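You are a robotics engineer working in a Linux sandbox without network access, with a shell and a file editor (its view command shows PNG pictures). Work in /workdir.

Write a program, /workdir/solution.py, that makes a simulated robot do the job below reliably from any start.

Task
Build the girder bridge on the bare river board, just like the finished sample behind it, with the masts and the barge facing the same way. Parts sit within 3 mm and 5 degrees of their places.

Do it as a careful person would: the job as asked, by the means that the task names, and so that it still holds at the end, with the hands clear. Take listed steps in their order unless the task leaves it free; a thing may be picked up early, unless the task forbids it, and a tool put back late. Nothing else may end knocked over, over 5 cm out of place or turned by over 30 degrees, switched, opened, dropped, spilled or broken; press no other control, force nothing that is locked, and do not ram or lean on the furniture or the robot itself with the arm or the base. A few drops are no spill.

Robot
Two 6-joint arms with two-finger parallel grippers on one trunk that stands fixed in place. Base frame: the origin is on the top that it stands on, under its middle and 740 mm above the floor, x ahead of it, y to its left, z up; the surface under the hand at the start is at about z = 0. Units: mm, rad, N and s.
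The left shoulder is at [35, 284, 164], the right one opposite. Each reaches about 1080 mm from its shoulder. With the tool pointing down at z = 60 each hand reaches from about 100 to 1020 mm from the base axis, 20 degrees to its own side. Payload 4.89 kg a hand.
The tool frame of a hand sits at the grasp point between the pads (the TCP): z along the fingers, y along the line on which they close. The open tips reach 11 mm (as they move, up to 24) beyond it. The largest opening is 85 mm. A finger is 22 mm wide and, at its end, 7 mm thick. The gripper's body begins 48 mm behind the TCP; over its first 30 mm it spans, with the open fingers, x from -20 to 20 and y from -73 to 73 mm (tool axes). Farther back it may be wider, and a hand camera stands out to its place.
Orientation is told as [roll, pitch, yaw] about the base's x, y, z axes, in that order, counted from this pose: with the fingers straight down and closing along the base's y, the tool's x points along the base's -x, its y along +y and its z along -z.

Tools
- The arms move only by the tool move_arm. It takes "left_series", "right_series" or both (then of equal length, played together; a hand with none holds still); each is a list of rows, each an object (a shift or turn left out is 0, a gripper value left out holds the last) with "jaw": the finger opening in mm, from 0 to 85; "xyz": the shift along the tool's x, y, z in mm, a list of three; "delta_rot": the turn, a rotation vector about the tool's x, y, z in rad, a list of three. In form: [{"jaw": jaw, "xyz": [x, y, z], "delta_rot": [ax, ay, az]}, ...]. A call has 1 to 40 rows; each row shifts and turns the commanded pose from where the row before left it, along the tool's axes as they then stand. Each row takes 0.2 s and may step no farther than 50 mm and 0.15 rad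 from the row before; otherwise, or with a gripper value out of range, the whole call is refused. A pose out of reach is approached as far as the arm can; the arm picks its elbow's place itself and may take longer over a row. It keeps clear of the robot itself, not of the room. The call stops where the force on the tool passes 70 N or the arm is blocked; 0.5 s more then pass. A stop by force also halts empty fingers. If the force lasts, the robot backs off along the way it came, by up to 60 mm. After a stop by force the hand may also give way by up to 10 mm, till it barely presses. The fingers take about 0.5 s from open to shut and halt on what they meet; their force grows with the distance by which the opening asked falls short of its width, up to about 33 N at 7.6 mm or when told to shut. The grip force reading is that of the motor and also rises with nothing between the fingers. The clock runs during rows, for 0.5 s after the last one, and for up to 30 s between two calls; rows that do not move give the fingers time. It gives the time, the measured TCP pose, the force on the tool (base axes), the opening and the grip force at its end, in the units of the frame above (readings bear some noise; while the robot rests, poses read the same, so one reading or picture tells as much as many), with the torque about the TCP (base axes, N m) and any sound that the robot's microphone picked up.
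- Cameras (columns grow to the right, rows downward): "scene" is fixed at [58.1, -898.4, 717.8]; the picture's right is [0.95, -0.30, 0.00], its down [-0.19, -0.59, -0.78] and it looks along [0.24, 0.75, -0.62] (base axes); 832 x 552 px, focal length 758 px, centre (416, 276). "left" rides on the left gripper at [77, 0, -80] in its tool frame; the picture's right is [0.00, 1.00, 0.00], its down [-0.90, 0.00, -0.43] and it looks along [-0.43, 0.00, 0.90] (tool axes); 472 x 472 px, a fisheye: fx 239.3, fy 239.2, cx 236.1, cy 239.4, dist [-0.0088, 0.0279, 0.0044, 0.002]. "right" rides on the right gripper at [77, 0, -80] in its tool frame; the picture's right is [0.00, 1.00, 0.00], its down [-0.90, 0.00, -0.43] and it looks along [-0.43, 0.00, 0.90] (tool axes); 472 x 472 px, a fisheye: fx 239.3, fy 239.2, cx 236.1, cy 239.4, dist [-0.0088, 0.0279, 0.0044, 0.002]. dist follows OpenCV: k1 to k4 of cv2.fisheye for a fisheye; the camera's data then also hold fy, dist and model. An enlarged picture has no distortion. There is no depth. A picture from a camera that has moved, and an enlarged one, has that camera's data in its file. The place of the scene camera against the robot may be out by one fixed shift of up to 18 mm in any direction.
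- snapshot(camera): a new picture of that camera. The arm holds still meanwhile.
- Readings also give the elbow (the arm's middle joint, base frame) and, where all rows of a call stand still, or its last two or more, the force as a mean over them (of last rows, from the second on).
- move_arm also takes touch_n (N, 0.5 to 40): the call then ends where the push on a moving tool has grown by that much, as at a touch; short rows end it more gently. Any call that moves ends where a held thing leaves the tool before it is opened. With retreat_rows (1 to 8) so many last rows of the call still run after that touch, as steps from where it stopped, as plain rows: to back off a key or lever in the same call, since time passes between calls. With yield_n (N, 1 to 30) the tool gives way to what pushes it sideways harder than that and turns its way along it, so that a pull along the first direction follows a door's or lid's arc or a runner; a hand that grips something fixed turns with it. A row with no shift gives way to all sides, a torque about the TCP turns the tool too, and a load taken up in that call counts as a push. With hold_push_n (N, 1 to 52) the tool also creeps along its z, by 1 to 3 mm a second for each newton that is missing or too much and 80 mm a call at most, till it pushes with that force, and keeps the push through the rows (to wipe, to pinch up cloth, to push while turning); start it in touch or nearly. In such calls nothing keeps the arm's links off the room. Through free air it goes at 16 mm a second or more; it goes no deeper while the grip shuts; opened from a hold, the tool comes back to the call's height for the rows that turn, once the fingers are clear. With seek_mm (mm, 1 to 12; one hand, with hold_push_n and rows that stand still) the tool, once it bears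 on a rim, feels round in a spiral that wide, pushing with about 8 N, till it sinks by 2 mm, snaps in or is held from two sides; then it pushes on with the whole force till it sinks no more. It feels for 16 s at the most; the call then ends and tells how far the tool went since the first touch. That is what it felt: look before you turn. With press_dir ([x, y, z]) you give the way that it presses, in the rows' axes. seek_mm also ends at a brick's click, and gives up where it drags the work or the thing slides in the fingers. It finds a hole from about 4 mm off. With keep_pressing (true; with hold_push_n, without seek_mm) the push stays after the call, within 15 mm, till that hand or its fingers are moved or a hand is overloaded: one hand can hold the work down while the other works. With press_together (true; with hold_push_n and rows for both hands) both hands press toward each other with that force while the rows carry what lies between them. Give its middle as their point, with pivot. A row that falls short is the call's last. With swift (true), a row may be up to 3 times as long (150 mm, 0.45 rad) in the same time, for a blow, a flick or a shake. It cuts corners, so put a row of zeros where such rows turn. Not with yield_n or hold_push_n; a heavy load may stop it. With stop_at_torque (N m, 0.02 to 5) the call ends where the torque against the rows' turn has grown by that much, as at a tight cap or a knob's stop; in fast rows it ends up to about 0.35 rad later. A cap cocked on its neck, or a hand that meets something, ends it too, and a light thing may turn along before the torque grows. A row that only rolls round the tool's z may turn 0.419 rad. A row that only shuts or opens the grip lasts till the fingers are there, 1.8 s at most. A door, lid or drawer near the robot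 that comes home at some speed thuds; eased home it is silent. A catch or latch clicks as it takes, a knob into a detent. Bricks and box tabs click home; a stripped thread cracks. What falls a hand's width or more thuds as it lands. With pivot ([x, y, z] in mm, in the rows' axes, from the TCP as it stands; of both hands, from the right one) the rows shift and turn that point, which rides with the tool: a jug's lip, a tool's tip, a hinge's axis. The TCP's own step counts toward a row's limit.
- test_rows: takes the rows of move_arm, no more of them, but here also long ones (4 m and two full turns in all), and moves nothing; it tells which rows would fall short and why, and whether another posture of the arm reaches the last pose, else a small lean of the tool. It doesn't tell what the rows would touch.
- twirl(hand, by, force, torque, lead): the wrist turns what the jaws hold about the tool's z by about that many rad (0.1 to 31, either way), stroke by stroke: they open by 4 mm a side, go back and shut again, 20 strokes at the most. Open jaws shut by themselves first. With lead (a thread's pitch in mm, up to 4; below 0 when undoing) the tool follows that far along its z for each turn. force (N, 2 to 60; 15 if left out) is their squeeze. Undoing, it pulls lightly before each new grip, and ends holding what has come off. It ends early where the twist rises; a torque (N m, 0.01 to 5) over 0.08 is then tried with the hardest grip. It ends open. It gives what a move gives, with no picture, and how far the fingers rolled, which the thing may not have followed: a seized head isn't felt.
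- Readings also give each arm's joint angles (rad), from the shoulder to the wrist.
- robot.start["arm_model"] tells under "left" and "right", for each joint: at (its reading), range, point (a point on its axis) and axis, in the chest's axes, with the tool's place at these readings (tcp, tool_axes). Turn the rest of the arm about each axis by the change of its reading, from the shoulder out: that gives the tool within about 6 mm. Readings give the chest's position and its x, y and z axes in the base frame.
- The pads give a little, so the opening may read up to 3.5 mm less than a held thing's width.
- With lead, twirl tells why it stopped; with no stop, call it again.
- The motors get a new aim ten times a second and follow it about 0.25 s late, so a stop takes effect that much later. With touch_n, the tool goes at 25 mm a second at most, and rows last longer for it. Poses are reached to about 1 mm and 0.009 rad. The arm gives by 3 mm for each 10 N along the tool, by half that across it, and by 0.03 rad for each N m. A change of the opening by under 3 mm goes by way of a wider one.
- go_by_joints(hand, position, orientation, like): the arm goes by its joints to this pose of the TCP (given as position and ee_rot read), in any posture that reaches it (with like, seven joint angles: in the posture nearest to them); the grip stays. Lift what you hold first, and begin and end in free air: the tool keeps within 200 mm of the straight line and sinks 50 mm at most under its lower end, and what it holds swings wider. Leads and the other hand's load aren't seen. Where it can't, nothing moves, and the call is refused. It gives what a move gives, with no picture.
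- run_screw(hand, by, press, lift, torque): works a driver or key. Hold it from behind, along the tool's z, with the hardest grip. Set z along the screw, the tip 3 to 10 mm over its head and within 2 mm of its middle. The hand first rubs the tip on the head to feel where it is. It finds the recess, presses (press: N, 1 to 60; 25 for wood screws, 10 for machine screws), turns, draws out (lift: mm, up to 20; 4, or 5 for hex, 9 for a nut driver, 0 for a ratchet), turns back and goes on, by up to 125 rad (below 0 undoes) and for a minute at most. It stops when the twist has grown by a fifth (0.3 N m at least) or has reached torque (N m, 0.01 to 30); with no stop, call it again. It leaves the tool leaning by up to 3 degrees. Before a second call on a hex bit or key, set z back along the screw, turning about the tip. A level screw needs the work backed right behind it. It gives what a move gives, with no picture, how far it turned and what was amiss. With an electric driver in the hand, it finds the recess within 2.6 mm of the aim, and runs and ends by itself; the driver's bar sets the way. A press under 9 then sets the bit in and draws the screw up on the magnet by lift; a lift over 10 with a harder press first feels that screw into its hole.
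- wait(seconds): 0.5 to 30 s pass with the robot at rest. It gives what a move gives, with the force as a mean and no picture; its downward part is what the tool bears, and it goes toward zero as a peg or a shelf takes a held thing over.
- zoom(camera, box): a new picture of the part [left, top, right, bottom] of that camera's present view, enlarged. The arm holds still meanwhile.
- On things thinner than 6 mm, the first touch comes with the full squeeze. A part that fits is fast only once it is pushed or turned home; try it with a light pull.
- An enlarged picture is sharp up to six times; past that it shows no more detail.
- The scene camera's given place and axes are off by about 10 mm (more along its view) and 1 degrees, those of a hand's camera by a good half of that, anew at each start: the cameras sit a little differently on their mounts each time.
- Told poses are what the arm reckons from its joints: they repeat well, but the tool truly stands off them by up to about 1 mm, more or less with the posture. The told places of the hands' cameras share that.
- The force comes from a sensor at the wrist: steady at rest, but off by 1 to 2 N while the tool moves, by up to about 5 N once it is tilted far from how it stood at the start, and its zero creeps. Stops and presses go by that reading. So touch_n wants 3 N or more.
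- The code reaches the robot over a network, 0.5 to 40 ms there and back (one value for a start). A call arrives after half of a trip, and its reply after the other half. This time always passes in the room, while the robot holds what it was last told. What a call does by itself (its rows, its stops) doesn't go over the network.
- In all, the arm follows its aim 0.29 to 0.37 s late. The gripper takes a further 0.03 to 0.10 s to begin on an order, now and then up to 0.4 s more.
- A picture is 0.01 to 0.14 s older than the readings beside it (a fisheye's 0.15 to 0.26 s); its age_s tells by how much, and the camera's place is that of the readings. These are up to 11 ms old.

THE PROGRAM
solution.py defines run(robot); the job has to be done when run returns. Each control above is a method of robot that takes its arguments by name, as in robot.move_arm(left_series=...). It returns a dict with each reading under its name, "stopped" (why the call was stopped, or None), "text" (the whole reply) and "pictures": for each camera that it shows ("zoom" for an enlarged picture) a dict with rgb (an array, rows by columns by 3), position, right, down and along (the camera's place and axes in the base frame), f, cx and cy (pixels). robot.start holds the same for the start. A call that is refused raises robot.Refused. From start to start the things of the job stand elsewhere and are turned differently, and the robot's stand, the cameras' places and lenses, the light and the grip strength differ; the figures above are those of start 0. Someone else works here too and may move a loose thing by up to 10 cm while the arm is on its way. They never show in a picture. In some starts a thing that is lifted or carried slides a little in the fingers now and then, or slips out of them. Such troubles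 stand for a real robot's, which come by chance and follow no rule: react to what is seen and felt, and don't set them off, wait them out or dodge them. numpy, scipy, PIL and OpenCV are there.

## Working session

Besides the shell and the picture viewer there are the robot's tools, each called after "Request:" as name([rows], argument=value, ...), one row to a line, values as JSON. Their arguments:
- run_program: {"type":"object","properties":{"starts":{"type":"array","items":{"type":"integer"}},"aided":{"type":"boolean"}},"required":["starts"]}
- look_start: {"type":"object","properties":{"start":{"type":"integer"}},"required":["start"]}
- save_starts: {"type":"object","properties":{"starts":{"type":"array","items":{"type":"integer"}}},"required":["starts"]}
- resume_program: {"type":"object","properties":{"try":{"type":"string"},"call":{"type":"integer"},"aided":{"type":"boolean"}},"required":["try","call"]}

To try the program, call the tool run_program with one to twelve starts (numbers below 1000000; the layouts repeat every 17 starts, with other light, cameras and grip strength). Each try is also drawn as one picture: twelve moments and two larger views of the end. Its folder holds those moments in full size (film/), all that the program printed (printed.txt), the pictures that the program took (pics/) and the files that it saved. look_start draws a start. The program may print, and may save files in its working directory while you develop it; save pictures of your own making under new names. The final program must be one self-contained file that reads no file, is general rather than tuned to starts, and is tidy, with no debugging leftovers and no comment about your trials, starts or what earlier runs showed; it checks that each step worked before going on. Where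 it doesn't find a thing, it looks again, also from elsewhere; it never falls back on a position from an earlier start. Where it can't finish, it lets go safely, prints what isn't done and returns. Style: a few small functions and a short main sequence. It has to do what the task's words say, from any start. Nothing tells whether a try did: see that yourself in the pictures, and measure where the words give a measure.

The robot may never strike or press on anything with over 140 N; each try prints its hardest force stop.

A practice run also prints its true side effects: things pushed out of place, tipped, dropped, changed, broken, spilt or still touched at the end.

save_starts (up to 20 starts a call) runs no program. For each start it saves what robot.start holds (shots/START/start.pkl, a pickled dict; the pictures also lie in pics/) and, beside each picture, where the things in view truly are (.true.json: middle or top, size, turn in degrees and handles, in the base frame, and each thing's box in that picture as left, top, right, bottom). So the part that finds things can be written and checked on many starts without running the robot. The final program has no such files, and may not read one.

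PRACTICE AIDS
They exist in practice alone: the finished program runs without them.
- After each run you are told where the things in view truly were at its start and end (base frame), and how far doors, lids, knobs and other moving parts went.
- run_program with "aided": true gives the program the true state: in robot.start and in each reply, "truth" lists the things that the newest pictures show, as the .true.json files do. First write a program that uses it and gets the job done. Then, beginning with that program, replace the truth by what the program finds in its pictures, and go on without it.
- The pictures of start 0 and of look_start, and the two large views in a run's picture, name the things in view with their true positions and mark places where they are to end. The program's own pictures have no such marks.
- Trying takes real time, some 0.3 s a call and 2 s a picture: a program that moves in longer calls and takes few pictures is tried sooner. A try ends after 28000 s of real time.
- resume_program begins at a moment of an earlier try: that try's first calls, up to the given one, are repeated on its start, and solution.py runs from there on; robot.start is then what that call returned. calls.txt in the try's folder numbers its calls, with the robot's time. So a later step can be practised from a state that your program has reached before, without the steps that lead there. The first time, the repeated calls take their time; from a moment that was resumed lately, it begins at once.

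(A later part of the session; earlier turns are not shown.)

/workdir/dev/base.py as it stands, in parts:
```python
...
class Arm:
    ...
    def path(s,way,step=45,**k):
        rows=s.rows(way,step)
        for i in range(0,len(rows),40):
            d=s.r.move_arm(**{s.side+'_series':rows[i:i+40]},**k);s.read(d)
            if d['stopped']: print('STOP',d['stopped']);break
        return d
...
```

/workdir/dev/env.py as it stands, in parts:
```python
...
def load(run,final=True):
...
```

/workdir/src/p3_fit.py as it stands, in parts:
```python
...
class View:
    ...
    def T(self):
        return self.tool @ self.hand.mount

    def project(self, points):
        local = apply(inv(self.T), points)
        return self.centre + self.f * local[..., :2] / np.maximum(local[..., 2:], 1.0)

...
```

```bash
cd /workdir; sed -n '/c172 /,/c246 /p' runs/016_start43/log.txt | cut -c1-220; sed -n '/c613 /,/c657 /p' runs/016_start43/log.txt | cut -c1-260; echo; sed -n '/c461 /,/c538 /p' runs/016_start0/log.txt | cut -c1-220;  sed -n '/c623 /,/c704 /p' runs/016_start0/log.txt | cut -c1-220; sed -n '/c387 /,/c465 /p' runs/016_start3/log.txt | cut -c1-220
```

```text
[c172 v51 578s]   check pier 1 0.94 [-0.63  0.02  0.04 -0.02]
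[c172 v51 578s] pick pier right (211.7,-9.3,0.0,14.3) cost 0 lean 0.0
[c179 v53 595s]   found (212.1,-8.3,-0.1,14.4) 0.77
[c182 v54 599s]   remeasure pier (211.9,-8.2,-0.1,14.4) 0.89
[c182 v54 599s]   remeasure pier (212.0,-8.3,-0.1,14.3) 0.81
[c189 v54 615s]   grip [ 0.19  0.16  0.    0.03 -0.1   0.05] 56.0 [-0.2  0.4  0.1]
[c189 v54 615s]   bridge (328.8,-0.0,-0.0,-90.1) 0.88
[c189 v54 615s]   remeasure river board (328.8,-0.0,0.1,-90.1) 0.88
[c193 v55 631s]   load [-0.   -0.24 -5.57  0.24 -0.21 -0.47] 0.50 [11.46 -0.42 15.85  0.37 -2.26 -0.99] 0.61
[c193 v55 631s] TROUBLE the pier is not as it should be in the hand
[c195 v55 634s]   aside (210.0,40.0,0.0,90.0)
[c198 v56 642s]   load [ 0.   -0.15  4.88  0.08  1.93 -0.07] 0.35 [11.56 -0.43 15.78  0.17 -1.7  -1.2 ] 0.74
[c199 v56 643s]   settled [-0.15  0.23 10.51 -0.13 -0.    0.09] [ 0.1  0.  -1.1]
[c200 v56 647s]   down [ 0.67 -0.06 -0.37  0.15 -0.12  0.22] [-0.4  0.4  0.1] True
[c208 v58 656s]   remeasure pier (210.0,40.5,-0.0,90.4) 0.83
[c237 v66 712s]   bridge (331.5,1.4,0.0,-90.3) 0.9
[c237 v66 712s]   check deck 2 0.94 [ 0.35 -0.12  0.82 -0.04]
[c237 v66 713s]   check abutment 8 0.85 [ 0.03  0.08 -0.08 -0.1 ]
[c237 v66 713s]   check girder 2 0.71 [-0.32  0.37 -0.02 -0.24]
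[c237 v66 713s]   check barge 1 0.78 [-0.59 -0.58  0.    0.62]
[c237 v66 713s]   check mast 4 0.82 [-0.36  0.2  -0.07 -1.64]
[c237 v66 713s]   check mast 1 0.77 [-0.09  0.05  0.03  3.28]
[c237 v66 713s]   check pier 5 0.82 [-0.65  0.19  0.64 -0.29]
[c237 v66 713s] checkpoint
[c246 v69 727s]   check pier 1 0.95 [-1.3   0.08  0.04 -0.09]
[c613 v156 1433s]   check girder 1 0.77 [-0.21  0.2  -0.03 -0.27]
[c613 v156 1433s]   check mast 1 0.77 [ 0.25  0.11 -0.   -0.96]
[c613 v156 1433s] pick girder left (395.6,281.8,0.0,-117.0) cost 1 lean 0.0
[c620 v158 1447s]   found (395.3,282.4,-0.7,-117.1) 0.84
[c623 v159 1451s]   remeasure girder (395.4,282.8,-0.6,-117.1) 0.81
[c623 v159 1451s]   remeasure girder (395.3,282.4,-0.8,-117.1) 0.83
[c627 v159 1458s]   grip [ 0.04  0.09 -0.16  0.17  0.04 -0.13] 6.8 [ 0.9 -0.3  3. ]
[c627 v159 1459s]   bridge (331.4,1.9,-0.8,-90.2) 0.91
[c627 v159 1459s]   remeasure deck (338.0,76.9,55.4,89.9) 0.94
[c631 v160 1482s]   load [-0.   -0.62 -5.38  0.5   1.83  0.16] 0.59 [ 5.33  0.4  -0.49  1.91  0.47 -0.11] 0.65
[c631 v160 1483s]   bridge (331.3,1.9,-0.8,-90.2) 0.91
[c631 v160 1484s]   remeasure deck (338.0,76.8,55.4,89.9) 0.94
[c635 v160 1501s]   settled [-0.29 -0.08 10.87  0.04 -0.17 -0.01] [ 0.3 -4.6  4. ]
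[c636 v160 1506s]   down [-1.09 -0.23  9.47 -0.08 -0.17 -0.01] [ 0.1 -3.1  2.9] True
[c637 v160 1564s]   >> seek time_s: 1099.9 left_position: [363.7, 57.4, 145.8] left_ee_rot: [0.031, -0.021, 1.552] left_force: [1.4, 6.0, 10.9] left_mean force: [-0.05, -0.02, 9.9] left_torque: [0.06, -0.12, 0.09] left_width: 7.2 left_gripper_force: 27.0 left_
[c637 v160 1564s]   felt [-3.72 -1.22  8.35 -0.2  -0.86 -0.87] [ 1.4  6.  10.9]
[c639 v161 1570s]   load [ 0.   -0.1   6.35 -0.2  -0.01 -0.28] 0.85 [-3.47 -0.2   8.01 -0.19  0.3  -0.29] 0.86
[c639 v161 1571s]   bridge (331.3,2.0,-0.8,-90.3) 0.83
[c639 v161 1572s]   remeasure deck (338.0,76.9,55.4,89.9) 0.82
[c641 v161 1580s]   settled [ 0.02  0.48 11.69  0.08  0.05 -0.1 ] [-0.3  0.2  1.8]
[c642 v161 1584s]   down [-0.29  0.11  8.46 -0.03 -0.24 -0.1 ] [-0.2 -0.3  3.2] True
[c643 v161 1598s]   >> seek time_s: 1112.6 left_position: [363.4, 59.9, 145.6] left_ee_rot: [0.031, -0.007, 1.562] left_force: [-0.8, 0.6, 3.2] left_mean force: [-0.42, 0.52, 8.6] left_torque: [-0.06, -0.1, -0.02] left_width: 6.8 left_gripper_force: 27.8 left_
[c643 v161 1598s]   >> stopped in row 3 (left hand): it sank and bears again, or is held from two sides; the commanded pose is now the measured one 1112.6
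[c643 v161 1598s]   felt [-2.21 -0.29  1.62 -0.03 -0.07 -0.05] [-0.8  0.6  3.2]
[c648 v162 1604s]   remeasure girder (362.2,78.0,65.3,89.8) 0.86
[c648 v162 1604s]   placed [ 0.55  0.14  0.35 -0.08 -0.04  0.1 ]
[c648 v162 1604s] checkpoint
[c657 v165 1622s]   check girder 1 0.87 [ 0.16  0.12 -0.03 -0.23]

[c461 v116 1146s]   check girder 1 0.89 [-0.25 -0.21  0.01 -0.03]
[c461 v116 1146s]   check mast 1 0.97 [ 0.35 -0.18  0.01 -0.5 ]
[c461 v116 1146s] pick girder right (316.3,270.6,0.0,91.5) cost 0 lean 0.0
[c467 v118 1154s]   found (316.8,270.9,0.6,91.5) 0.84
[c470 v119 1158s]   remeasure girder (316.8,270.8,0.6,91.4) 0.85
[c470 v119 1158s]   remeasure girder (316.9,270.9,0.6,91.5) 0.84
[c477 v119 1168s]   grip [ 0.54  0.22  0.17  0.21 -0.04 -0.46] 6.8 [ 0.  -0.1 -0.2]
[c477 v119 1170s]   bridge (278.9,-50.1,-0.1,-90.0) 0.94
[c477 v119 1170s]   remeasure deck (285.0,25.6,56.2,90.0) 0.97
[c479 v119 1178s]   >> stopped in row 21 (right hand): the held thing left the tool; the commanded pose is now the measured one 782.5
[c479 v119 1178s] TROUBLE the right arm stopped: stopped in row 21 (right hand): the held thing left the tool; the commanded pose is now the measured one
[c510 v127 1240s]   bridge (279.0,-50.2,-0.6,-90.0) 0.89
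[c510 v127 1240s]   check abutment 2 0.91 [-0.31 -0.06  1.05 -0.13]
[c510 v127 1241s]   check abutment 2 0.92 [-0.2   0.02  0.08  0.04]
[c510 v127 1241s]   check barge 4 0.82 [ 0.03 -0.16  0.34  0.11]
[c510 v127 1242s]   check deck 5 0.96 [-0.24  0.11  0.3   0.02]
[c510 v127 1242s]   check girder 4 0.85 [-0.47  0.07 -0.2   0.04]
[c510 v127 1243s]   check girder 4 0.85 [ 0.01 -0.07 -0.48  0.03]
[c510 v127 1243s]   check girder 1 0.85 [0.32 0.25 0.02 0.19]
[c510 v127 1243s]   check brace 1 0.98 [ 0.23 -0.09 -0.02 -0.08]
[c510 v127 1243s]   check mast 3 0.77 [ 0.42  0.08  0.02 -0.47]
[c510 v127 1243s]   check mast 1 0.9 [ 0.25 -0.45  0.03  1.49]
[c529 v133 1289s]   check mast 6 0.84 [ 0.26  0.08  0.21 -0.28]
[c529 v133 1289s]   check mast 6 0.91 [ 0.67 -0.1   0.21  1.85]
[c529 v133 1298s]   locate girder (398.2,119.3,-0.2,87.8) 0.81 [0.67 0.55 0.49 0.46 0.36 0.34 0.32 0.28] [0.82 0.55 0.48 0.55 0.33 0.37 0.32 0.45]
[c529 v133 1298s] checkpoint
[c538 v136 1320s]   check mast 1 0.79 [ 0.1   0.31  0.   -0.03]
[c623 v154 1513s] pick brace right (522.5,-479.0,0.0,129.3) cost 0 lean 0.0
[c629 v156 1522s]   found (522.3,-478.5,0.2,129.2) 0.97
[c632 v157 1525s]   remeasure brace (522.2,-478.3,0.2,129.2) 1.0
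[c632 v157 1526s]   remeasure brace (522.3,-478.4,0.1,129.2) 0.97
[c640 v157 1537s]   grip [-0.35  0.05 -0.34 -0.12 -0.37 -0.03] 58.0 [-0.3  0.  -0.7]
[c640 v157 1538s]   bridge (278.8,-50.0,-1.1,-90.0) 0.88
[c640 v157 1539s]   remeasure girder (260.9,-126.1,66.1,-90.1) 0.87
[c640 v157 1539s]   remeasure girder (310.2,-125.5,65.8,89.8) 0.89
[c642 v157 1547s]   >> stopped in row 20 (right hand): the held thing left the tool; the commanded pose is now the measured one 1085.5
[c642 v157 1547s] TROUBLE the right arm stopped: stopped in row 20 (right hand): the held thing left the tool; the commanded pose is now the measured one
[c673 v165 1613s]   bridge (279.0,-50.2,-0.7,-89.9) 0.86
[c673 v165 1613s]   check abutment 2 0.92 [-0.26  0.01  1.07 -0.18]
[c673 v165 1614s]   check abutment 2 0.92 [-0.46 -0.22  0.31  0.04]
[c673 v165 1614s]   check barge 4 0.83 [ 0.16 -0.29  0.51  0.09]
[c673 v165 1614s]   check girder 4 0.85 [-0.31  0.11 -0.32 -0.04]
[c673 v165 1615s]   check girder 4 0.84 [ 0.17 -0.02 -0.01  0.03]
[c673 v165 1615s]   check girder 3 0.85 [-0.24  0.17  0.16  0.07]
[c673 v165 1616s]   check girder 4 0.85 [-0.28 -0.12  0.   -0.06]
[c673 v165 1616s]   check brace 1 0.98 [ 0.85 -0.25  0.01 -0.07]
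[c673 v165 1616s]   check mast 3 0.82 [ 0.08 -0.05  0.09 -0.88]
[c673 v165 1616s]   check mast 1 0.9 [ 0.11 -0.41  0.03  1.65]
[c692 v171 1671s]   locate brace (448.9,-348.7,0.4,115.2) 0.93 [0.73 0.72 0.72 0.65 0.42 0.26 0.25 0.24] [0.93 0.76 0.79 0.93 0.44 0.34 0.3  0.31]
[c692 v171 1671s] checkpoint
[c704 v175 1696s]   check brace 2 0.94 [ 0.15 -0.   -0.01 -0.04]
[c387 v101 960s]   check girder 1 0.87 [-0.7   0.54  0.03  0.11]
[c387 v101 960s]   check girder 1 0.8 [ 0.82 -0.46 -0.   -0.3 ]
[c387 v101 960s] pick girder right (320.5,-304.1,0.0,77.1) cost 0 lean 0.0
[c393 v103 973s]   found (320.7,-302.9,0.1,76.8) 0.88
[c396 v104 976s]   remeasure girder (320.9,-302.8,0.2,76.8) 0.91
[c396 v104 977s]   remeasure girder (320.8,-302.9,0.1,76.8) 0.88
[c401 v104 983s]   grip [ 0.08  0.1  -0.09  0.16 -0.03  0.21] 6.7 [0.3 0.1 0.5]
[c401 v104 985s]   bridge (328.9,0.8,-0.3,-89.8) 0.93
[c401 v104 985s]   remeasure deck (335.4,-74.3,56.0,-89.9) 0.95
[c403 v104 992s]   >> stopped in row 10 (right hand): the held thing left the tool; the commanded pose is now the measured one 651.4
[c403 v104 992s] TROUBLE the right arm stopped: stopped in row 10 (right hand): the held thing left the tool; the commanded pose is now the measured one
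[c434 v112 1052s]   bridge (329.4,0.6,-0.5,-89.8) 0.93
[c434 v112 1052s]   check abutment 2 0.91 [-0.05  0.27  0.76 -0.33]
[c434 v112 1052s]   check abutment 2 0.94 [ 0.42 -0.02 -0.12  0.1 ]
[c434 v112 1052s]   check barge 4 0.84 [-0.27 -0.    0.16  0.13]
[c434 v112 1053s]   check deck 4 0.94 [ 0.06 -0.07 -0.05  0.07]
[c434 v112 1053s]   check deck 4 0.96 [ 0.02  0.01 -0.01  0.01]
[c434 v112 1053s]   check girder 2 0.81 [-1.38 -0.28 -0.74  0.07]
[c434 v112 1053s]   check brace 1 0.96 [ 1.41 -0.26  0.04 -0.01]
[c434 v112 1054s]   check mast 3 0.91 [ 1.52 -0.1  -0.24  1.04]
[c434 v112 1054s]   check mast 5 0.85 [-1.38  0.11 -0.28 -0.8 ]
[c453 v118 1093s]   check girder 3 0.82 [-0.6  -0.35 -0.79  0.02]
[c453 v118 1093s]   check brace 6 0.89 [ 0.66  0.32 -0.48  0.03]
[c453 v118 1101s]   locate girder (336.9,-296.0,-0.6,95.2) 0.85 [0.67 0.58 0.44 0.35 0.34 0.31 0.3  0.3 ] [0.85 0.56 0.52 0.51 0.38 0.43 0.46 0.36]
[c453 v118 1101s] checkpoint
[c465 v122 1126s]   check girder 1 0.94 [-1.08 -0.53 -0.02  0.14]
```

```bash
cd /workdir; python - <<'E'
import re,glob,collections,numpy as np
S=collections.defaultdict(list)
for f in glob.glob('runs/016_start*/log.txt'):
    for l in open(f):
        m=re.search(r'check (\w+) (\d+) ([\d.]+)',l)
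        if m: S['check '+m[1]].append(float(m[3]))
        m=re.search(r'remeasure ([\w ]+) \(.*\) ([\d.]+)',l)
        if m: S['rem '+m[1]].append(float(m[2]))
        m=re.search(r'bridge \(.*\) ([\d.]+)',l)
        if m: S['bridge'].append(float(m[1]))
        m=re.search(r'found \(.*\) ([\d.]+)',l)
        if m: S['found'].append(float(m[1]))
for k in sorted(S): a=np.sort(S[k]);print(k,len(a),'low',a[:14],'median',np.median(a))
E
grep -n "stock" runs/016_start41/log.txt | head -20; ls runs/016_start41/pics | head -60 | tr '\n' ' '
```

```text
bridge 242 low [0.64 0.79 0.8  0.8  0.8  0.8  0.81 0.81 0.81 0.81 0.81 0.81 0.81 0.81] median 0.89
check abutment 110 low [0.26 0.66 0.83 0.83 0.83 0.83 0.84 0.84 0.85 0.85 0.85 0.85 0.85 0.85] median 0.92
check barge 95 low [0.61 0.7  0.72 0.73 0.73 0.76 0.76 0.76 0.77 0.77 0.77 0.78 0.78 0.78] median 0.81
check brace 90 low [0.8  0.8  0.8  0.81 0.81 0.81 0.82 0.82 0.82 0.82 0.82 0.82 0.82 0.82] median 0.91
check deck 167 low [0.43 0.64 0.7  0.71 0.71 0.72 0.91 0.91 0.91 0.91 0.92 0.92 0.92 0.92] median 0.96
check girder 212 low [0.6  0.7  0.71 0.71 0.71 0.72 0.72 0.73 0.74 0.74 0.74 0.74 0.74 0.74] median 0.82
check mast 266 low [0.45 0.69 0.69 0.73 0.73 0.74 0.74 0.74 0.75 0.75 0.75 0.75 0.75 0.75] median 0.84
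check pier 27 low [0.44 0.61 0.62 0.67 0.68 0.68 0.7  0.82 0.85 0.87 0.88 0.88 0.88 0.88] median 0.88
found 119 low [0.44 0.51 0.54 0.59 0.64 0.65 0.68 0.68 0.72 0.73 0.76 0.76 0.77 0.77] median 0.86
rem abutment 102 low [0.56 0.64 0.77 0.8  0.81 0.81 0.82 0.83 0.83 0.84 0.84 0.84 0.84 0.84] median 0.9
rem barge 22 low [0.18 0.75 0.79 0.79 0.8  0.82 0.82 0.85 0.87 0.87 0.88 0.88 0.89 0.89] median 0.88
rem brace 38 low [0.79 0.81 0.86 0.87 0.88 0.88 0.88 0.89 0.89 0.9  0.9  0.9  0.9  0.91] median 0.94
rem deck 100 low [0.3  0.82 0.9  0.91 0.91 0.92 0.92 0.93 0.93 0.93 0.93 0.93 0.94 0.94] median 0.97
rem girder 135 low [0.78 0.79 0.79 0.79 0.79 0.8  0.8  0.81 0.81 0.81 0.81 0.81 0.81 0.81] median 0.86
rem mast 36 low [0.81 0.83 0.86 0.86 0.86 0.87 0.87 0.88 0.88 0.88 0.88 0.89 0.89 0.91] median 0.92
rem pier 84 low [0.1  0.31 0.33 0.37 0.39 0.41 0.46 0.55 0.72 0.72 0.77 0.77 0.77 0.8 ] median 0.88
rem river board 62 low [0.84 0.86 0.86 0.86 0.86 0.86 0.87 0.87 0.87 0.87 0.88 0.88 0.88 0.88] median 0.915
6:[c160 v47 411s]   stock deck (344.6,-71.6,0.8,96.7)
7:[c160 v47 417s]   stock deck (377.2,100.0,0.5,86.0)
8:[c160 v47 434s]   stock abutment (370.7,330.0,0.4,-53.2)
9:[c160 v47 466s]   stock abutment (372.4,-213.9,0.5,0.9)
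10:[c160 v47 476s]   stock girder (226.4,335.3,0.5,101.2)
11:[c160 v47 494s]   stock girder (268.9,-284.1,0.6,74.4)
12:[c160 v47 501s]   stock girder (164.6,-267.5,0.1,-73.2)
13:[c160 v47 528s]   stock girder False
14:[c160 v47 530s]   stock brace (461.4,-322.4,0.5,65.0)
15:[c160 v47 531s]   stock brace (401.3,491.8,0.1,145.3)
16:[c160 v47 532s]   stock pier (464.0,334.8,0.2,47.6)
17:[c160 v47 534s]   stock barge (455.8,-56.5,0.4,-91.1)
18:[c160 v47 538s]   stock mast (412.2,206.0,0.1,-97.8)
19:[c160 v47 541s]   stock mast (356.0,238.4,0.0,-8.1)
52:[c243 v69 730s]   stock girder False
84:[c329 v91 912s]   stock girder False
114:[c415 v113 1082s]   stock girder False
144:[c505 v136 1246s]   stock girder False
173:[c589 v158 1398s]   stock girder False
200:[c668 v180 1556s]   stock girder False
000_left.json 000_left.png 000_right.json 000_right.png 000_scene.json 000_scene.png 009_zoom.json 009_zoom.png 013_zoom.json 013_zoom.png 022_zoom.json 022_zoom.png 025_zoom.json 025_zoom.png 029_zoom.json 029_zoom.png 032_zoom.json 032_zoom.png 036_zoom.json 036_zoom.png 039_zoom.json 039_zoom.png 043_zoom.json 043_zoom.png 046_zoom.json 046_zoom.png 050_zoom.json 050_zoom.png 053_zoom.json 053_zoom.png 057_zoom.json 057_zoom.png 060_zoom.json 060_zoom.png 064_zoom.json 064_zoom.png 076_zoom.json 076_zoom.png 079_zoom.json 079_zoom.png 083_zoom.json 083_zoom.png 086_zoom.json 086_zoom.png 090_zoom.json 090_zoom.png 093_zoom.json 093_zoom.png 097_zoom.json 097_zoom.png 1001_zoom.json 1001_zoom.png 1004_zoom.json 1004_zoom.png 1007_zoom.json 1007_zoom.png 100_zoom.json 100_zoom.png 1010_zoom.json 1010_zoom.png 
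```

```bash
cd /workdir; cat dev/mont.py; export OMP_NUM_THREADS=1 OPENBLAS_NUM_THREADS=1; cat > /tmp/a.py <<'E'
import sys; sys.path.insert(0,'/workdir/dev')
from env import *
V,h=load('016_start41')
ims=[]
for i in range(33,47):
    v=V[i]; print(i,v.who,v.hand.side,v.T[:3,3],v.project(np.array([79,259,30.])))
    im=v.rgb[...,::-1].astype(np.uint8).copy(); p=v.project(np.array([79,259,30.])); cv2.circle(im,tuple(int(np.clip(a,-999,999)) for a in p),12,(255,0,255),1); ims.append(im)
ims=[cv2.resize(i,(400,400)) for i in ims]+[np.zeros((400,400,3),np.uint8)]
cv2.imwrite('/tmp/m.png',np.vstack([np.hstack(ims[k:k+5]) for k in (0,5,10)]))
E
python /tmp/a.py
```

```text
import sys,cv2,numpy as np
def mont(files,out,cols,scale=1.0):
    ims=[cv2.imread(f) if isinstance(f,str) else f for f in files]
    ims=[cv2.resize(i,None,fx=scale,fy=scale,interpolation=cv2.INTER_AREA if scale<1 else cv2.INTER_CUBIC) for i in ims]
    h=max(i.shape[0] for i in ims);w=max(i.shape[1] for i in ims)
    rows=(len(ims)+cols-1)//cols
    M=np.zeros((rows*h,cols*w,3),np.uint8)
    for k,i in enumerate(ims):
        M[k//cols*h:k//cols*h+i.shape[0],k%cols*w:k%cols*w+i.shape[1]]=i
    cv2.imwrite(out,M)
if __name__=='__main__':
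    mont(sys.argv[4:],sys.argv[1],int(sys.argv[2]),float(sys.argv[3]))
33 take_stock left [195.33 501.95 493.2 ] [-39.91 168.24]
34 take_stock left [225.26 501.98 461.07] [-112.22 -177.28]
35 take_stock left [195.34 351.6  494.74] [133.32 170.3 ]
36 take_stock left [226.06 352.61 461.03] [ 107.54 -173.43]
37 take_stock left [195.83 201.07 494.89] [310.1  173.92]
38 take_stock left [225.77 201.95 460.68] [ 322.15 -173.65]
39 take_stock left [195.65  51.64 494.03] [484.97 178.13]
40 take_stock left [226.21  51.56 462.22] [ 544.73 -169.72]
41 take_stock left [194.16 -98.18 492.93] [657.6  176.55]
42 take_stock left [225.82 -98.04 461.53] [ 765.54 -168.82]
43 take_stock right [ 197.06 -248.28  495.56] [823.06 166.04]
44 take_stock right [ 228.76 -248.53  462.88] [ 974.25 -184.75]
45 take_stock right [ 198.44 -398.23  494.82] [999.31 165.17]
46 take_stock right [ 229.36 -399.27  462.24] [1189.39 -186.58]
```

View /tmp/m.png

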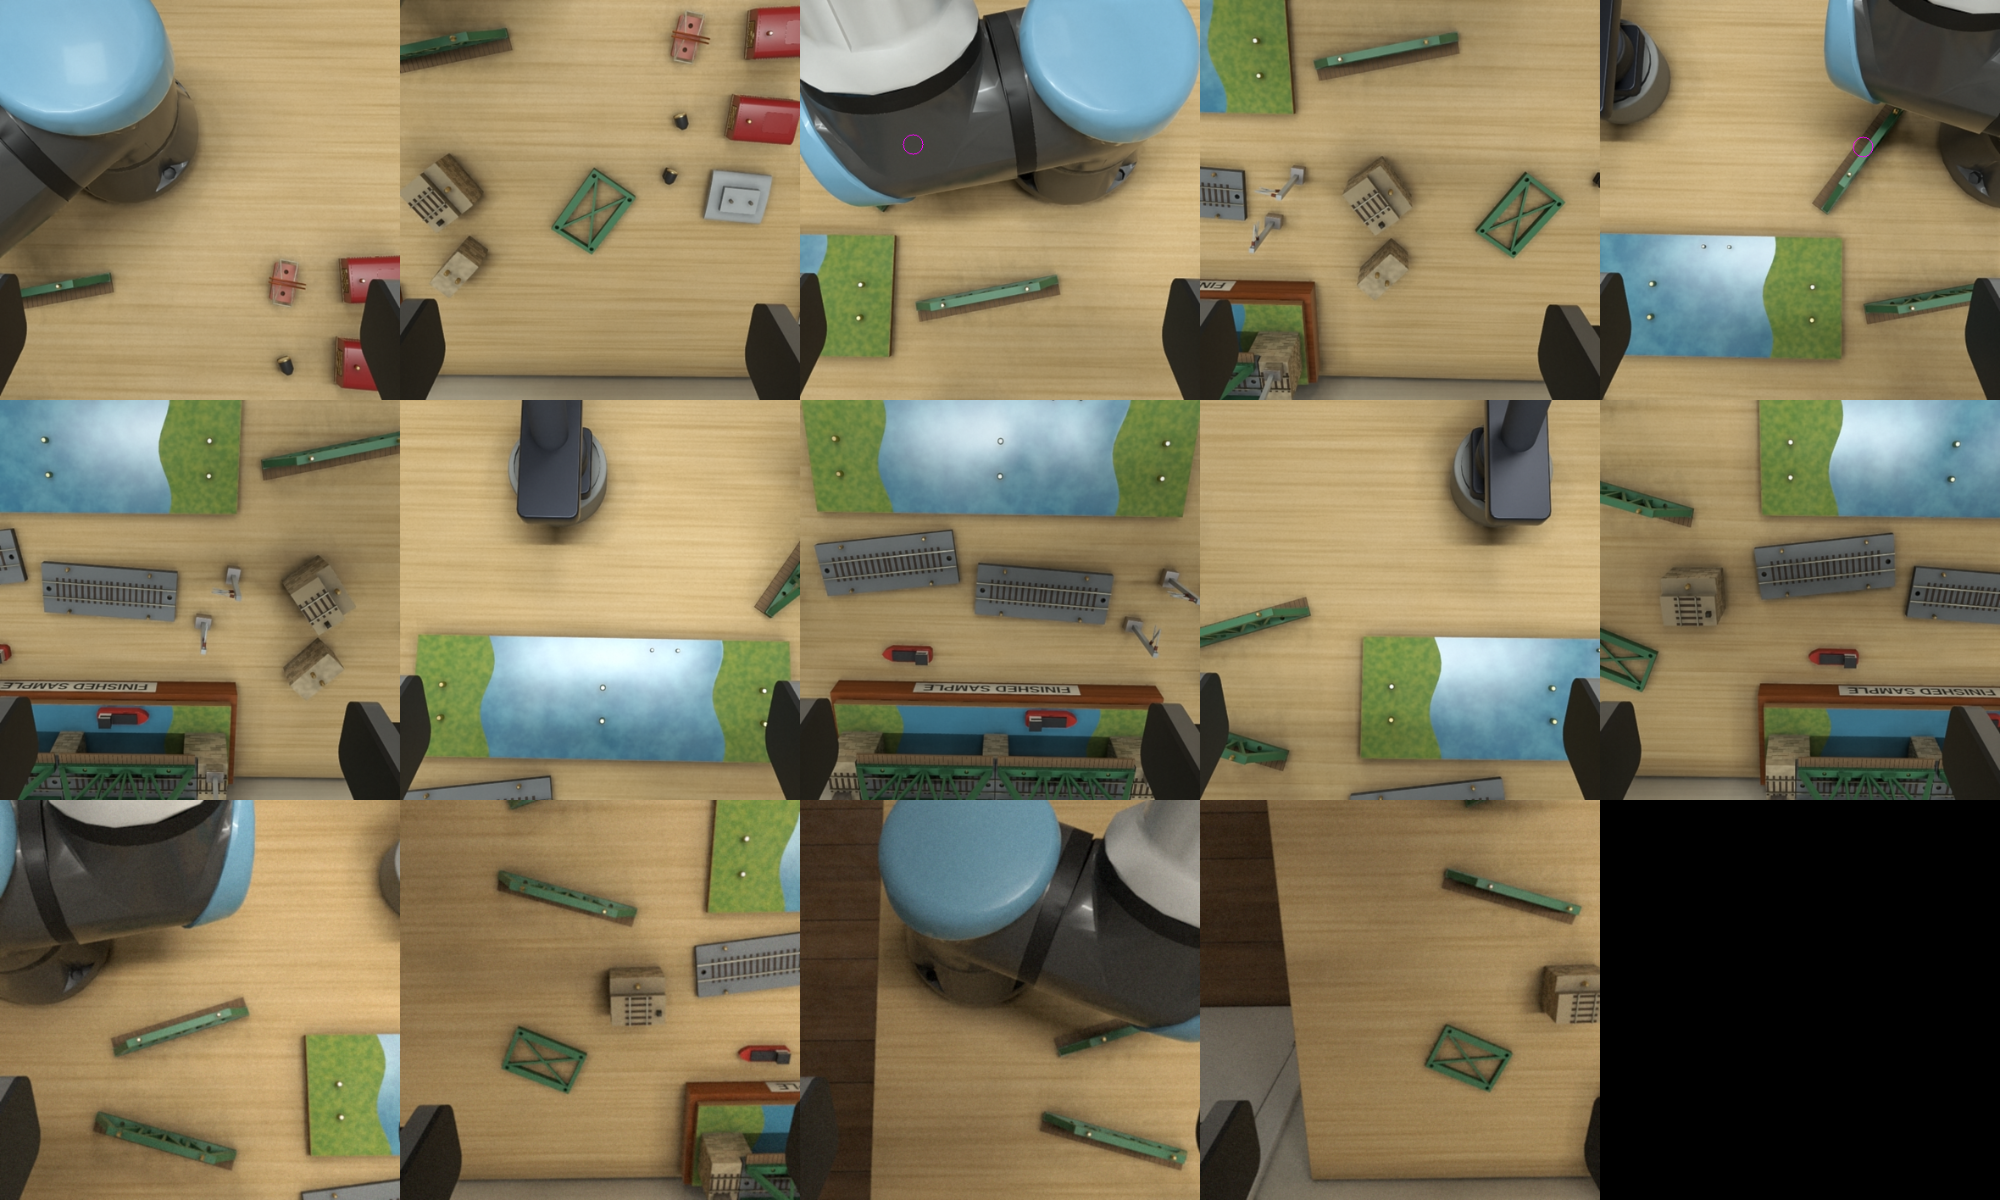

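```bash
cd /workdir; python - <<'E'
import pickle,numpy as np
np.set_printoptions(suppress=True,precision=3,linewidth=200)
s=pickle.load(open('shots/0/start.pkl','rb'))
for side in ('left','right'):
    for k,v in s['arm_model'][side].items(): print(side,k,np.array(v).tolist())
print([k for k in s])
E
grep -h ">> test" runs/016_start*/log.txt | sed -E 's/.*\(row [0-9]+: ([^;]*);.*/\1/' | sort | uniq -c
```

```text
left at [0.18326, 0.17558, 0.0, 1.51896, 1.69402, 1.57062, 0.18326]
left range [[-2.96706, 2.96706], [-1.65806, 1.95477], [0.0, 0.0], [0.03491, 2.86234], [-1.15192, 4.76475], [-2.96706, 2.96706], [-3.05433, 3.05433]]
left point [[60.0, 420.0, 0.0], [34.8, 284.3, 0.0], [34.8, 284.3, 0.0], [131.7, 399.6, 418.5], [514.2, 328.7, 370.1], [491.0, 203.8, 370.1], [589.3, 185.6, 270.1]]
left axis [[0.0, 0.0, -1.0], [0.1823, 0.9832, 0.0], [0.0, 0.0, 0.0], [0.1823, 0.9832, 0.0], [-0.1823, -0.9832, 0.0], [0.9832, -0.1823, -0.0005], [0.0005, 0.0, 1.0]]
left slides [False, False, False, False, False, False, False]
left tcp [589.2, 185.6, 128.0]
left tool_axes [[-1.0, 0.0, 0.0005], [0.0, 1.0, 0.0], [-0.0005, 0.0, -1.0]]
right at [0.06318, -0.09355, 0.0, 1.8209, 1.7277, 1.57097, 0.06301]
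right range [[-2.96706, 2.96706], [-1.65806, 1.95477], [0.0, 0.0], [0.03491, 2.86234], [-1.15192, 4.76475], [-2.96706, 2.96706], [-3.05433, 3.05433]]
right point [[60.0, -420.0, 0.0], [51.3, -282.3, 0.0], [51.3, -282.3, 0.0], [19.9, -415.5, 423.2], [406.3, -391.1, 362.1], [398.3, -264.3, 362.1], [498.2, -258.0, 262.1]]
right axis [[0.0, 0.0, 1.0], [-0.0632, 0.998, 0.0], [0.0, 0.0, 0.0], [-0.0632, 0.998, 0.0], [0.0632, -0.998, 0.0], [-0.998, -0.0632, -0.0004], [0.0004, -0.0002, -1.0]]
right slides [False, False, False, False, False, False, False]
right tcp [498.2, -258.0, 120.1]
right tool_axes [[-1.0, -0.0003, -0.0004], [-0.0003, 1.0, -0.0002], [0.0004, -0.0002, -1.0]]
['stopped', 'text', 'time_s', 'left_position', 'left_ee_rot', 'left_force', 'left_torque', 'left_width', 'left_gripper_force', 'left_joint angles', 'left_elbow', 'right_position', 'right_ee_rot', 'right_force', 'right_torque', 'right_width', 'right_gripper_force', 'right_joint angles', 'right_elbow', 'chest position', 'chest axes', 'pictures', 'arm_model']
      8 joint 3 at its end (1 is at the shoulder)
      2 joint 4 at its end (1 is at the shoulder)
     14 the arm would meet the robot's body
```

```bash
cd /workdir; export OMP_NUM_THREADS=1 OPENBLAS_NUM_THREADS=1; cat > /tmp/a.py <<'E'
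import sys; sys.path.insert(0,'/workdir/dev')
from env import *
V,h=load('016_start5')
ims=[]
for i in (97,99,114,115,116,117,162,163,164,179,180,181):
    v=V[i]; print(i,v.who,v.hand.side,v.T[:3,3],v.rgb.shape)
    ims.append(cv2.resize(v.rgb[...,::-1].astype(np.uint8),(480,480)))
cv2.imwrite('/tmp/m.png',np.vstack([np.hstack(ims[k:k+4]) for k in (0,4,8)]))
E
python /tmp/a.py
```

```text
97 look_at left [384.48  61.27 195.32] (472, 472, 3)
99 pick left [326.51  60.09 169.17] (472, 472, 3)
114 look_at left [ 415.13 -103.91  134.3 ] (472, 472, 3)
115 look_at left [535.92 -98.21 133.95] (472, 472, 3)
116 pick left [ 476.38 -136.58  100.05] (472, 472, 3)
117 set_aside left [213.85 -21.85 160.06] (472, 472, 3)
162 look_at left [138.31   3.13 195.68] (472, 472, 3)
163 look_at left [ 136.73 -117.71  195.16] (472, 472, 3)
164 pick left [138.09 -58.85 165.64] (472, 472, 3)
179 look_at left [463.03  50.85 226.58] (472, 472, 3)
180 look_at left [382.27 -37.53 225.49] (472, 472, 3)
181 pick left [440.06 -10.32 176.68] (472, 472, 3)
```

View /tmp/m.png

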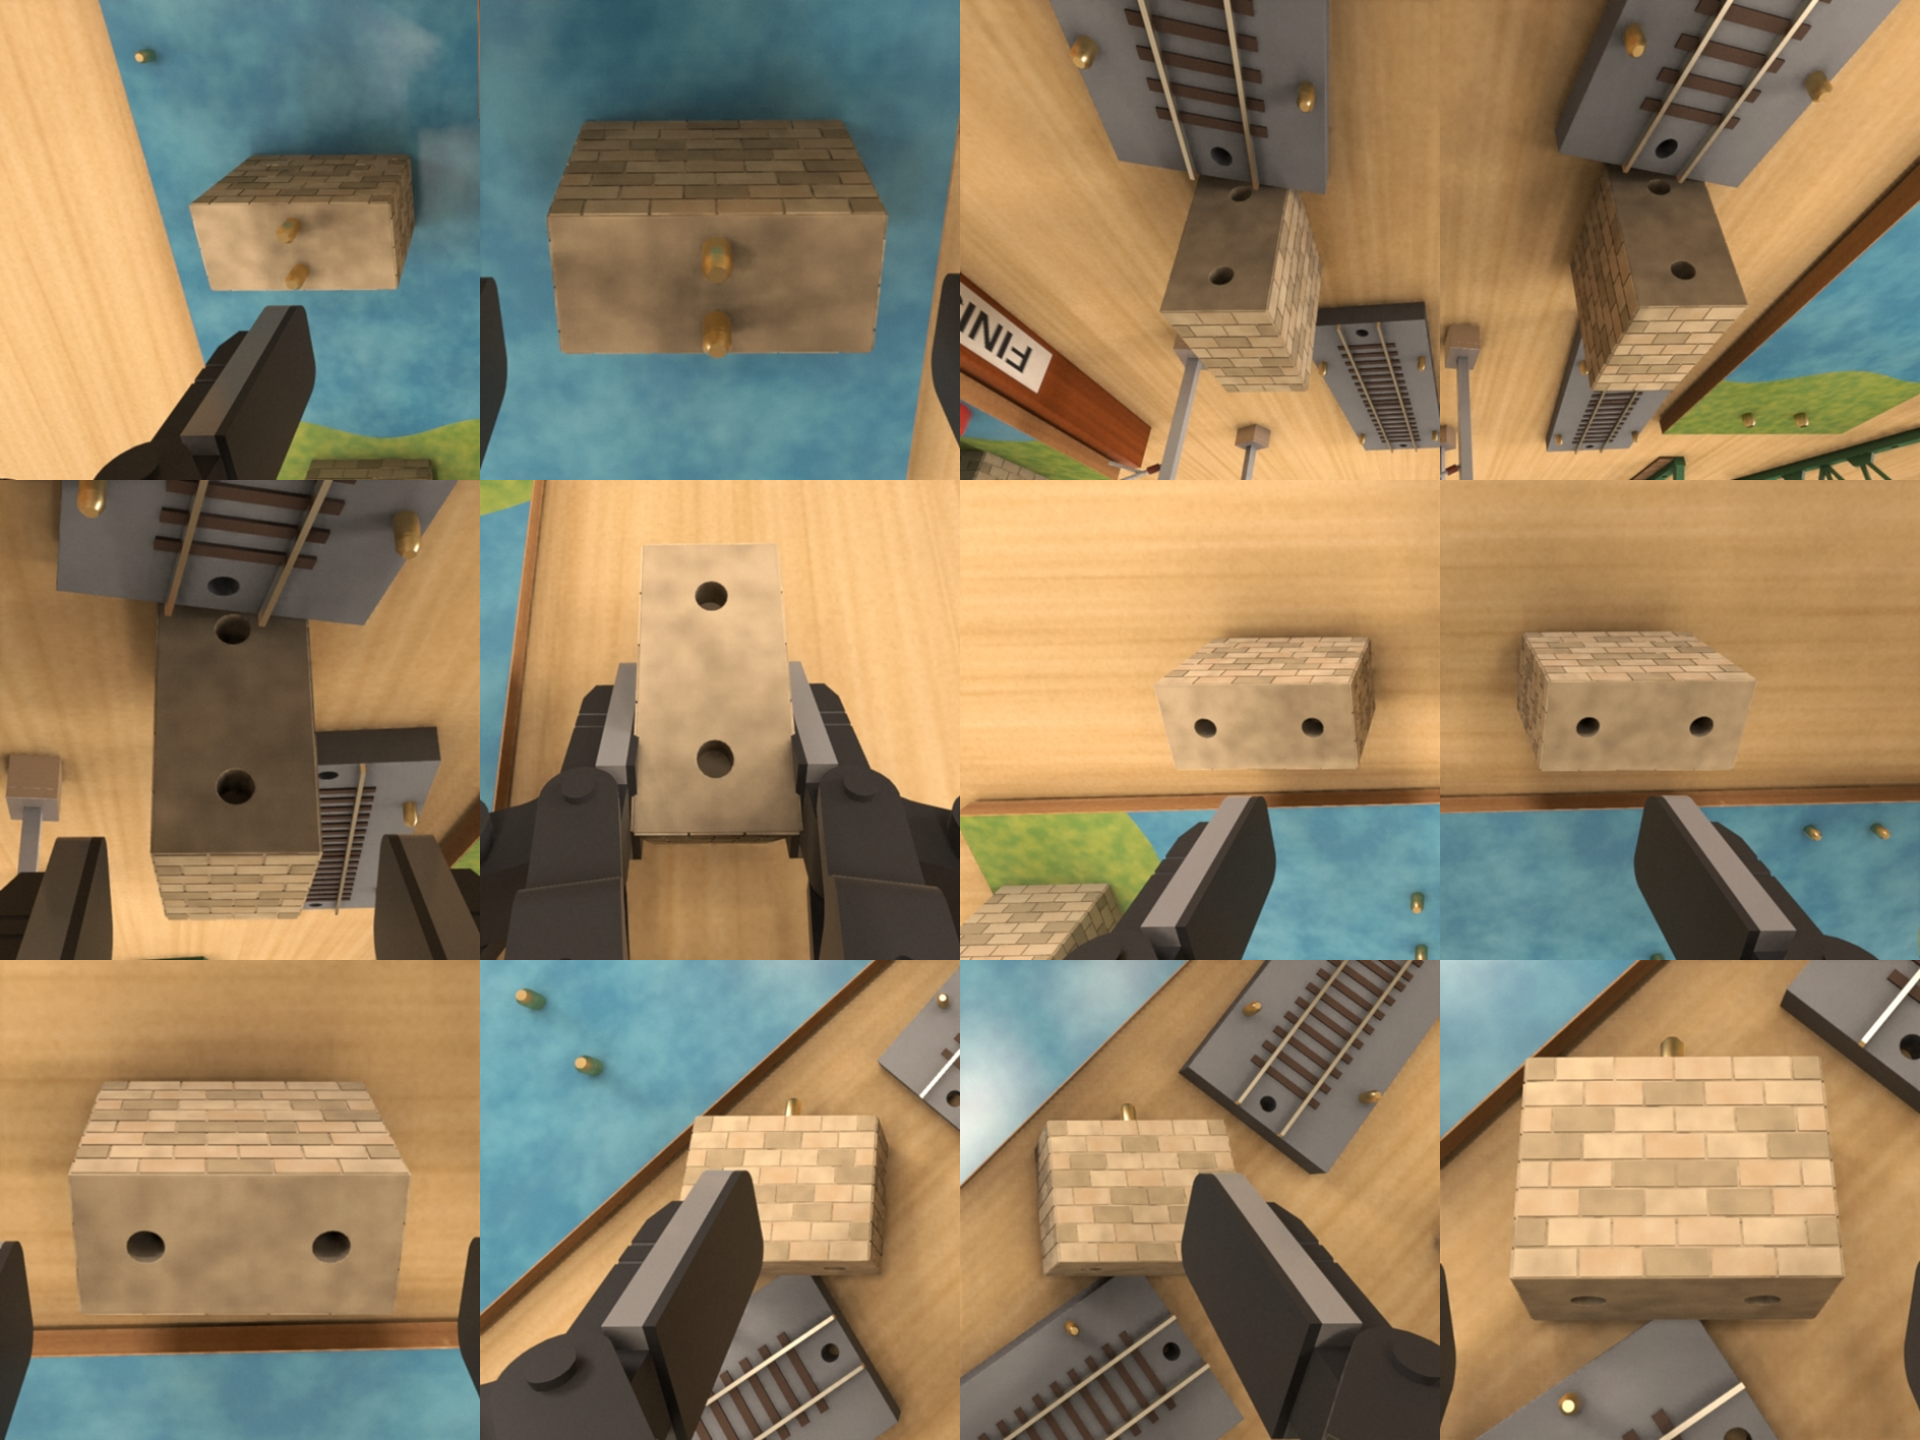

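```bash
cd /workdir; grep -B1 -A1 ">> test" runs/016_start*/log.txt | grep -v start5 | cut -c1-330 | head -50; cat /tmp/plan.py; cat /tmp/resc.py
```

```text
runs/016_start3/log.txt-[c247 v68 710s] pick abutment right (526.0,291.5,0.0,83.2) cost 0 lean 0.0
runs/016_start3/log.txt:[c248 v68 711s]   >> test right hand would fall short: row 7, 8, 9, 10 (row 7: joint 3 at its end (1 is at the shoulder); short by 17.0 mm and 0.035 rad; another posture of the arm reaches the last pose)
runs/016_start3/log.txt-[c254 v70 718s]   found (525.5,292.8,-0.3,83.5) 0.87
--
runs/016_start3/log.txt-[c533 v138 1271s] pick girder right (334.9,328.9,0.0,85.9) cost 0 lean 0.0
runs/016_start3/log.txt:[c534 v138 1271s]   >> test right hand would fall short: row 8 (row 8: joint 3 at its end (1 is at the shoulder); short by 6.0 mm and 0.017 rad; another posture of the arm reaches the last pose)
runs/016_start3/log.txt-[c540 v140 1282s]   found (334.6,329.7,-0.2,86.1) 0.84
--
runs/016_start4/log.txt-[c572 v145 1432s] pick brace right (460.7,338.3,0.0,36.9) cost 0 lean 0.0
runs/016_start4/log.txt:[c573 v145 1434s]   >> test right hand would fall short: row 6, 7, 8, 9, 10, 11, 12, 13, 14, 15, 16, 17 (row 6: joint 3 at its end (1 is at the shoulder); short by 6.0 mm and 0.314 rad; another posture of the arm reaches the last pose)
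runs/016_start4/log.txt-[c580 v147 1449s]   found (460.8,337.9,0.2,36.7) 0.89
--
runs/016_start40/log.txt-[c43 v12 89s] tuned right 8 (329.5,-499.8,0.1,-89.9) 0.95
runs/016_start40/log.txt:[c49 v12 102s]   >> test left hand would fall short: row 16, 17 (row 16: joint 3 at its end (1 is at the shoulder); short by 98.0 mm and 0.105 rad; another posture of the arm reaches the last pose)
runs/016_start40/log.txt-[c60 v15 134s] tuned left 3 (328.9,-499.9,1.7,-90.2) 0.96
--
runs/016_start41/log.txt-[c169 v50 585s] pick pier right (464.0,334.8,0.0,47.6) cost 0 lean 0.0
runs/016_start41/log.txt:[c170 v50 586s]   >> test right hand would fall short: row 9, 10, 11, 12 (row 9: joint 3 at its end (1 is at the shoulder); short by 32.0 mm and 0.087 rad; another posture of the arm reaches the last pose)
runs/016_start41/log.txt-[c176 v52 595s]   found (463.5,334.6,0.6,47.1) 0.83
--
runs/016_start43/log.txt-[c317 v85 845s] pick abutment right (533.7,290.3,0.0,-106.7) cost 0 lean 0.0
runs/016_start43/log.txt:[c318 v85 846s]   >> test right hand would fall short: row 13, 14, 15, 16, 17, 18 (row 13: joint 3 at its end (1 is at the shoulder); short by 7.0 mm and 0.052 rad; another posture of the arm reaches the last pose)
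runs/016_start43/log.txt-[c324 v87 856s]   found (533.7,291.2,-0.0,-106.8) 0.77
--
runs/016_start43/log.txt-[c539 v139 1276s] pick girder left (324.9,-343.2,0.0,94.7) cost 0 lean 0.0
runs/016_start43/log.txt:[c540 v139 1277s]   >> test left hand would fall short: row 12, 13, 14 (row 12: joint 3 at its end (1 is at the shoulder); short by 9.0 mm and 0.157 rad; another posture of the arm reaches the last pose)
runs/016_start43/log.txt-[c546 v141 1289s]   found (324.0,-343.3,-0.7,94.5) 0.79
--
runs/016_start43/log.txt-[c690 v173 1704s] pick brace left (432.1,-297.8,0.0,40.3) cost 0 lean 0.0
runs/016_start43/log.txt:[c691 v173 1704s]   >> test left hand would fall short: row 7, 8, 9, 10 (row 7: joint 3 at its end (1 is at the shoulder); short by 24.0 mm and 0.105 rad; another posture of the arm reaches the last pose)
runs/016_start43/log.txt-[c697 v175 1713s]   found (431.8,-297.8,-0.8,40.1) 0.93
--
--
--
--
--
--
--
--
exec(open('/workdir/dev/env.py').read())
class R: pass
def mk(s):
    r=R();r.start=pickle.load(open(f'/workdir/shots/{s}/start.pkl','rb'))
    b=Bench(r);P=truth(s);b.board.T=[p for p in P if p.kind is BOARD][0].T;b.loose=[p for p in P if p.kind is not BOARD]
    b.sample.T=b.board.T@pose(0,335);b.back=corners(b.sample,0)[:,0].max()-5
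    return b
if __name__=='__main__':
  for s in map(int,sys.argv[1:]):
    b=mk(s);out=[];t=time.time();tr=0
    for pl in b.places:
        goal=b.board.T@pl.seat
        g=direct_grip(b,[p for p in b.loose if p.kind is pl.kind],goal)
        if g is None:
            out.append(pl.kind.name[:3]+':NONE');b.loose.remove([p for p in b.loose if p.kind is pl.kind][0])
        else:
            rl=clearances(b,g.part);turn=best_turn(b,g,goal)
            b.active=h=g.hand;b.loose.remove(g.part);h.T=g.part.T@g.tool;h.load=g.part;h.held=inv(g.tool);h.width=g.width
            t1=time.time();rs=b.low_routes(h,pose(z=HOVER)@goal@turn@g.tool);tr+=time.time()-t1
            z=np.array([(T@h.held)[2,3] for T in rs[0]]) if rs else np.zeros(1)
            out.append(f"{pl.kind.name[:3]}:{g.hand.side[0]}{g.cost:.0f}/{hindrance(b,rl,g,g.part.T)}/{hindrance(b,rl,g,goal@turn)}".replace('0/0/0','')+f"[{len(z)},{(z<20).mean():.1f},{z.max():.0f}]");h.load=None
        pl.T=goal
    print(s,' '.join(out),round(time.time()-t),round(tr),flush=True)
import sys; sys.path.insert(0,'/tmp')
from plan import *
def rests(kind):
    pts=np.vstack([p for p,_ in kind.shape.solids]); hull=ConvexHull(pts); com=kind.shape.filling.mean(0); out=[]
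    for s,e in zip(hull.simplices,hull.equations):
        p=com-(com@e[:3]+e[3])*e[:3]; w=np.linalg.lstsq(np.vstack([pts[s].T,np.ones(3)]),np.r_[p,1],rcond=None)[0]
        if w.min()>-1e-6 and not any(abs(e[:3]@o[0])>.999 and e[:3]@o[0]>0 for o in out):
            R=Rotation.align_vectors([[0,0,-1]],[e[:3]])[0]; T=twist(np.r_[0,0,0,R.as_rotvec()]); T[2,3]=-apply(T,pts)[:,2].min(); T[:2,3]=-apply(T,com)[:2]
            out.append((e[:3],T))
    return out
if __name__=='__main__':
  for kind in KINDS:
    for n,rest in rests(kind):
        if n[2]<-.99 or (kind not in (BARGE,GIRDER) and n[2]<.999): continue
        res=[];t=time.time()
        for yaw in (0.3,2.0,4.0):
            b=mk(0);b.loose=[];part=Part(kind,pose(430,-120,0,yaw)@rest);b.loose.append(part)
            g=any_grip(b,part)
            if g is None: res.append('NONE');continue
            h=g.hand;b.loose.remove(part);h.T=part.T@g.tool;h.load=part;h.held=inv(g.tool);h.width=g.width-1
            r=f"{h.side[0]} w{g.width:.0f} c{g.cost:.0f} lean{np.degrees(tilt_of(h.T@DOWN)):.0f}"
            held=grip_of(h)
            if can_stand(held):
                T=free_spot(b,held); r+=f" stand{np.degrees(tilt_of(g.tool@DOWN)):.0f} {T is not None}"
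            else:
                tk=next(takeovers(b,held),None); m=tk and next(meetings(b,held,tk),None)
                r+=f" pass c{tk.cost:.0f} a{np.degrees(np.arccos(tk.tool[:3,2]@g.tool[:3,2])):.0f} {None if m is None else m[:3,3].round()}" if tk else ' nopass'
            res.append(r)
        print(kind.name,n.round(1),' | '.join(res),f'{time.time()-t:.0f}s',flush=True)
```

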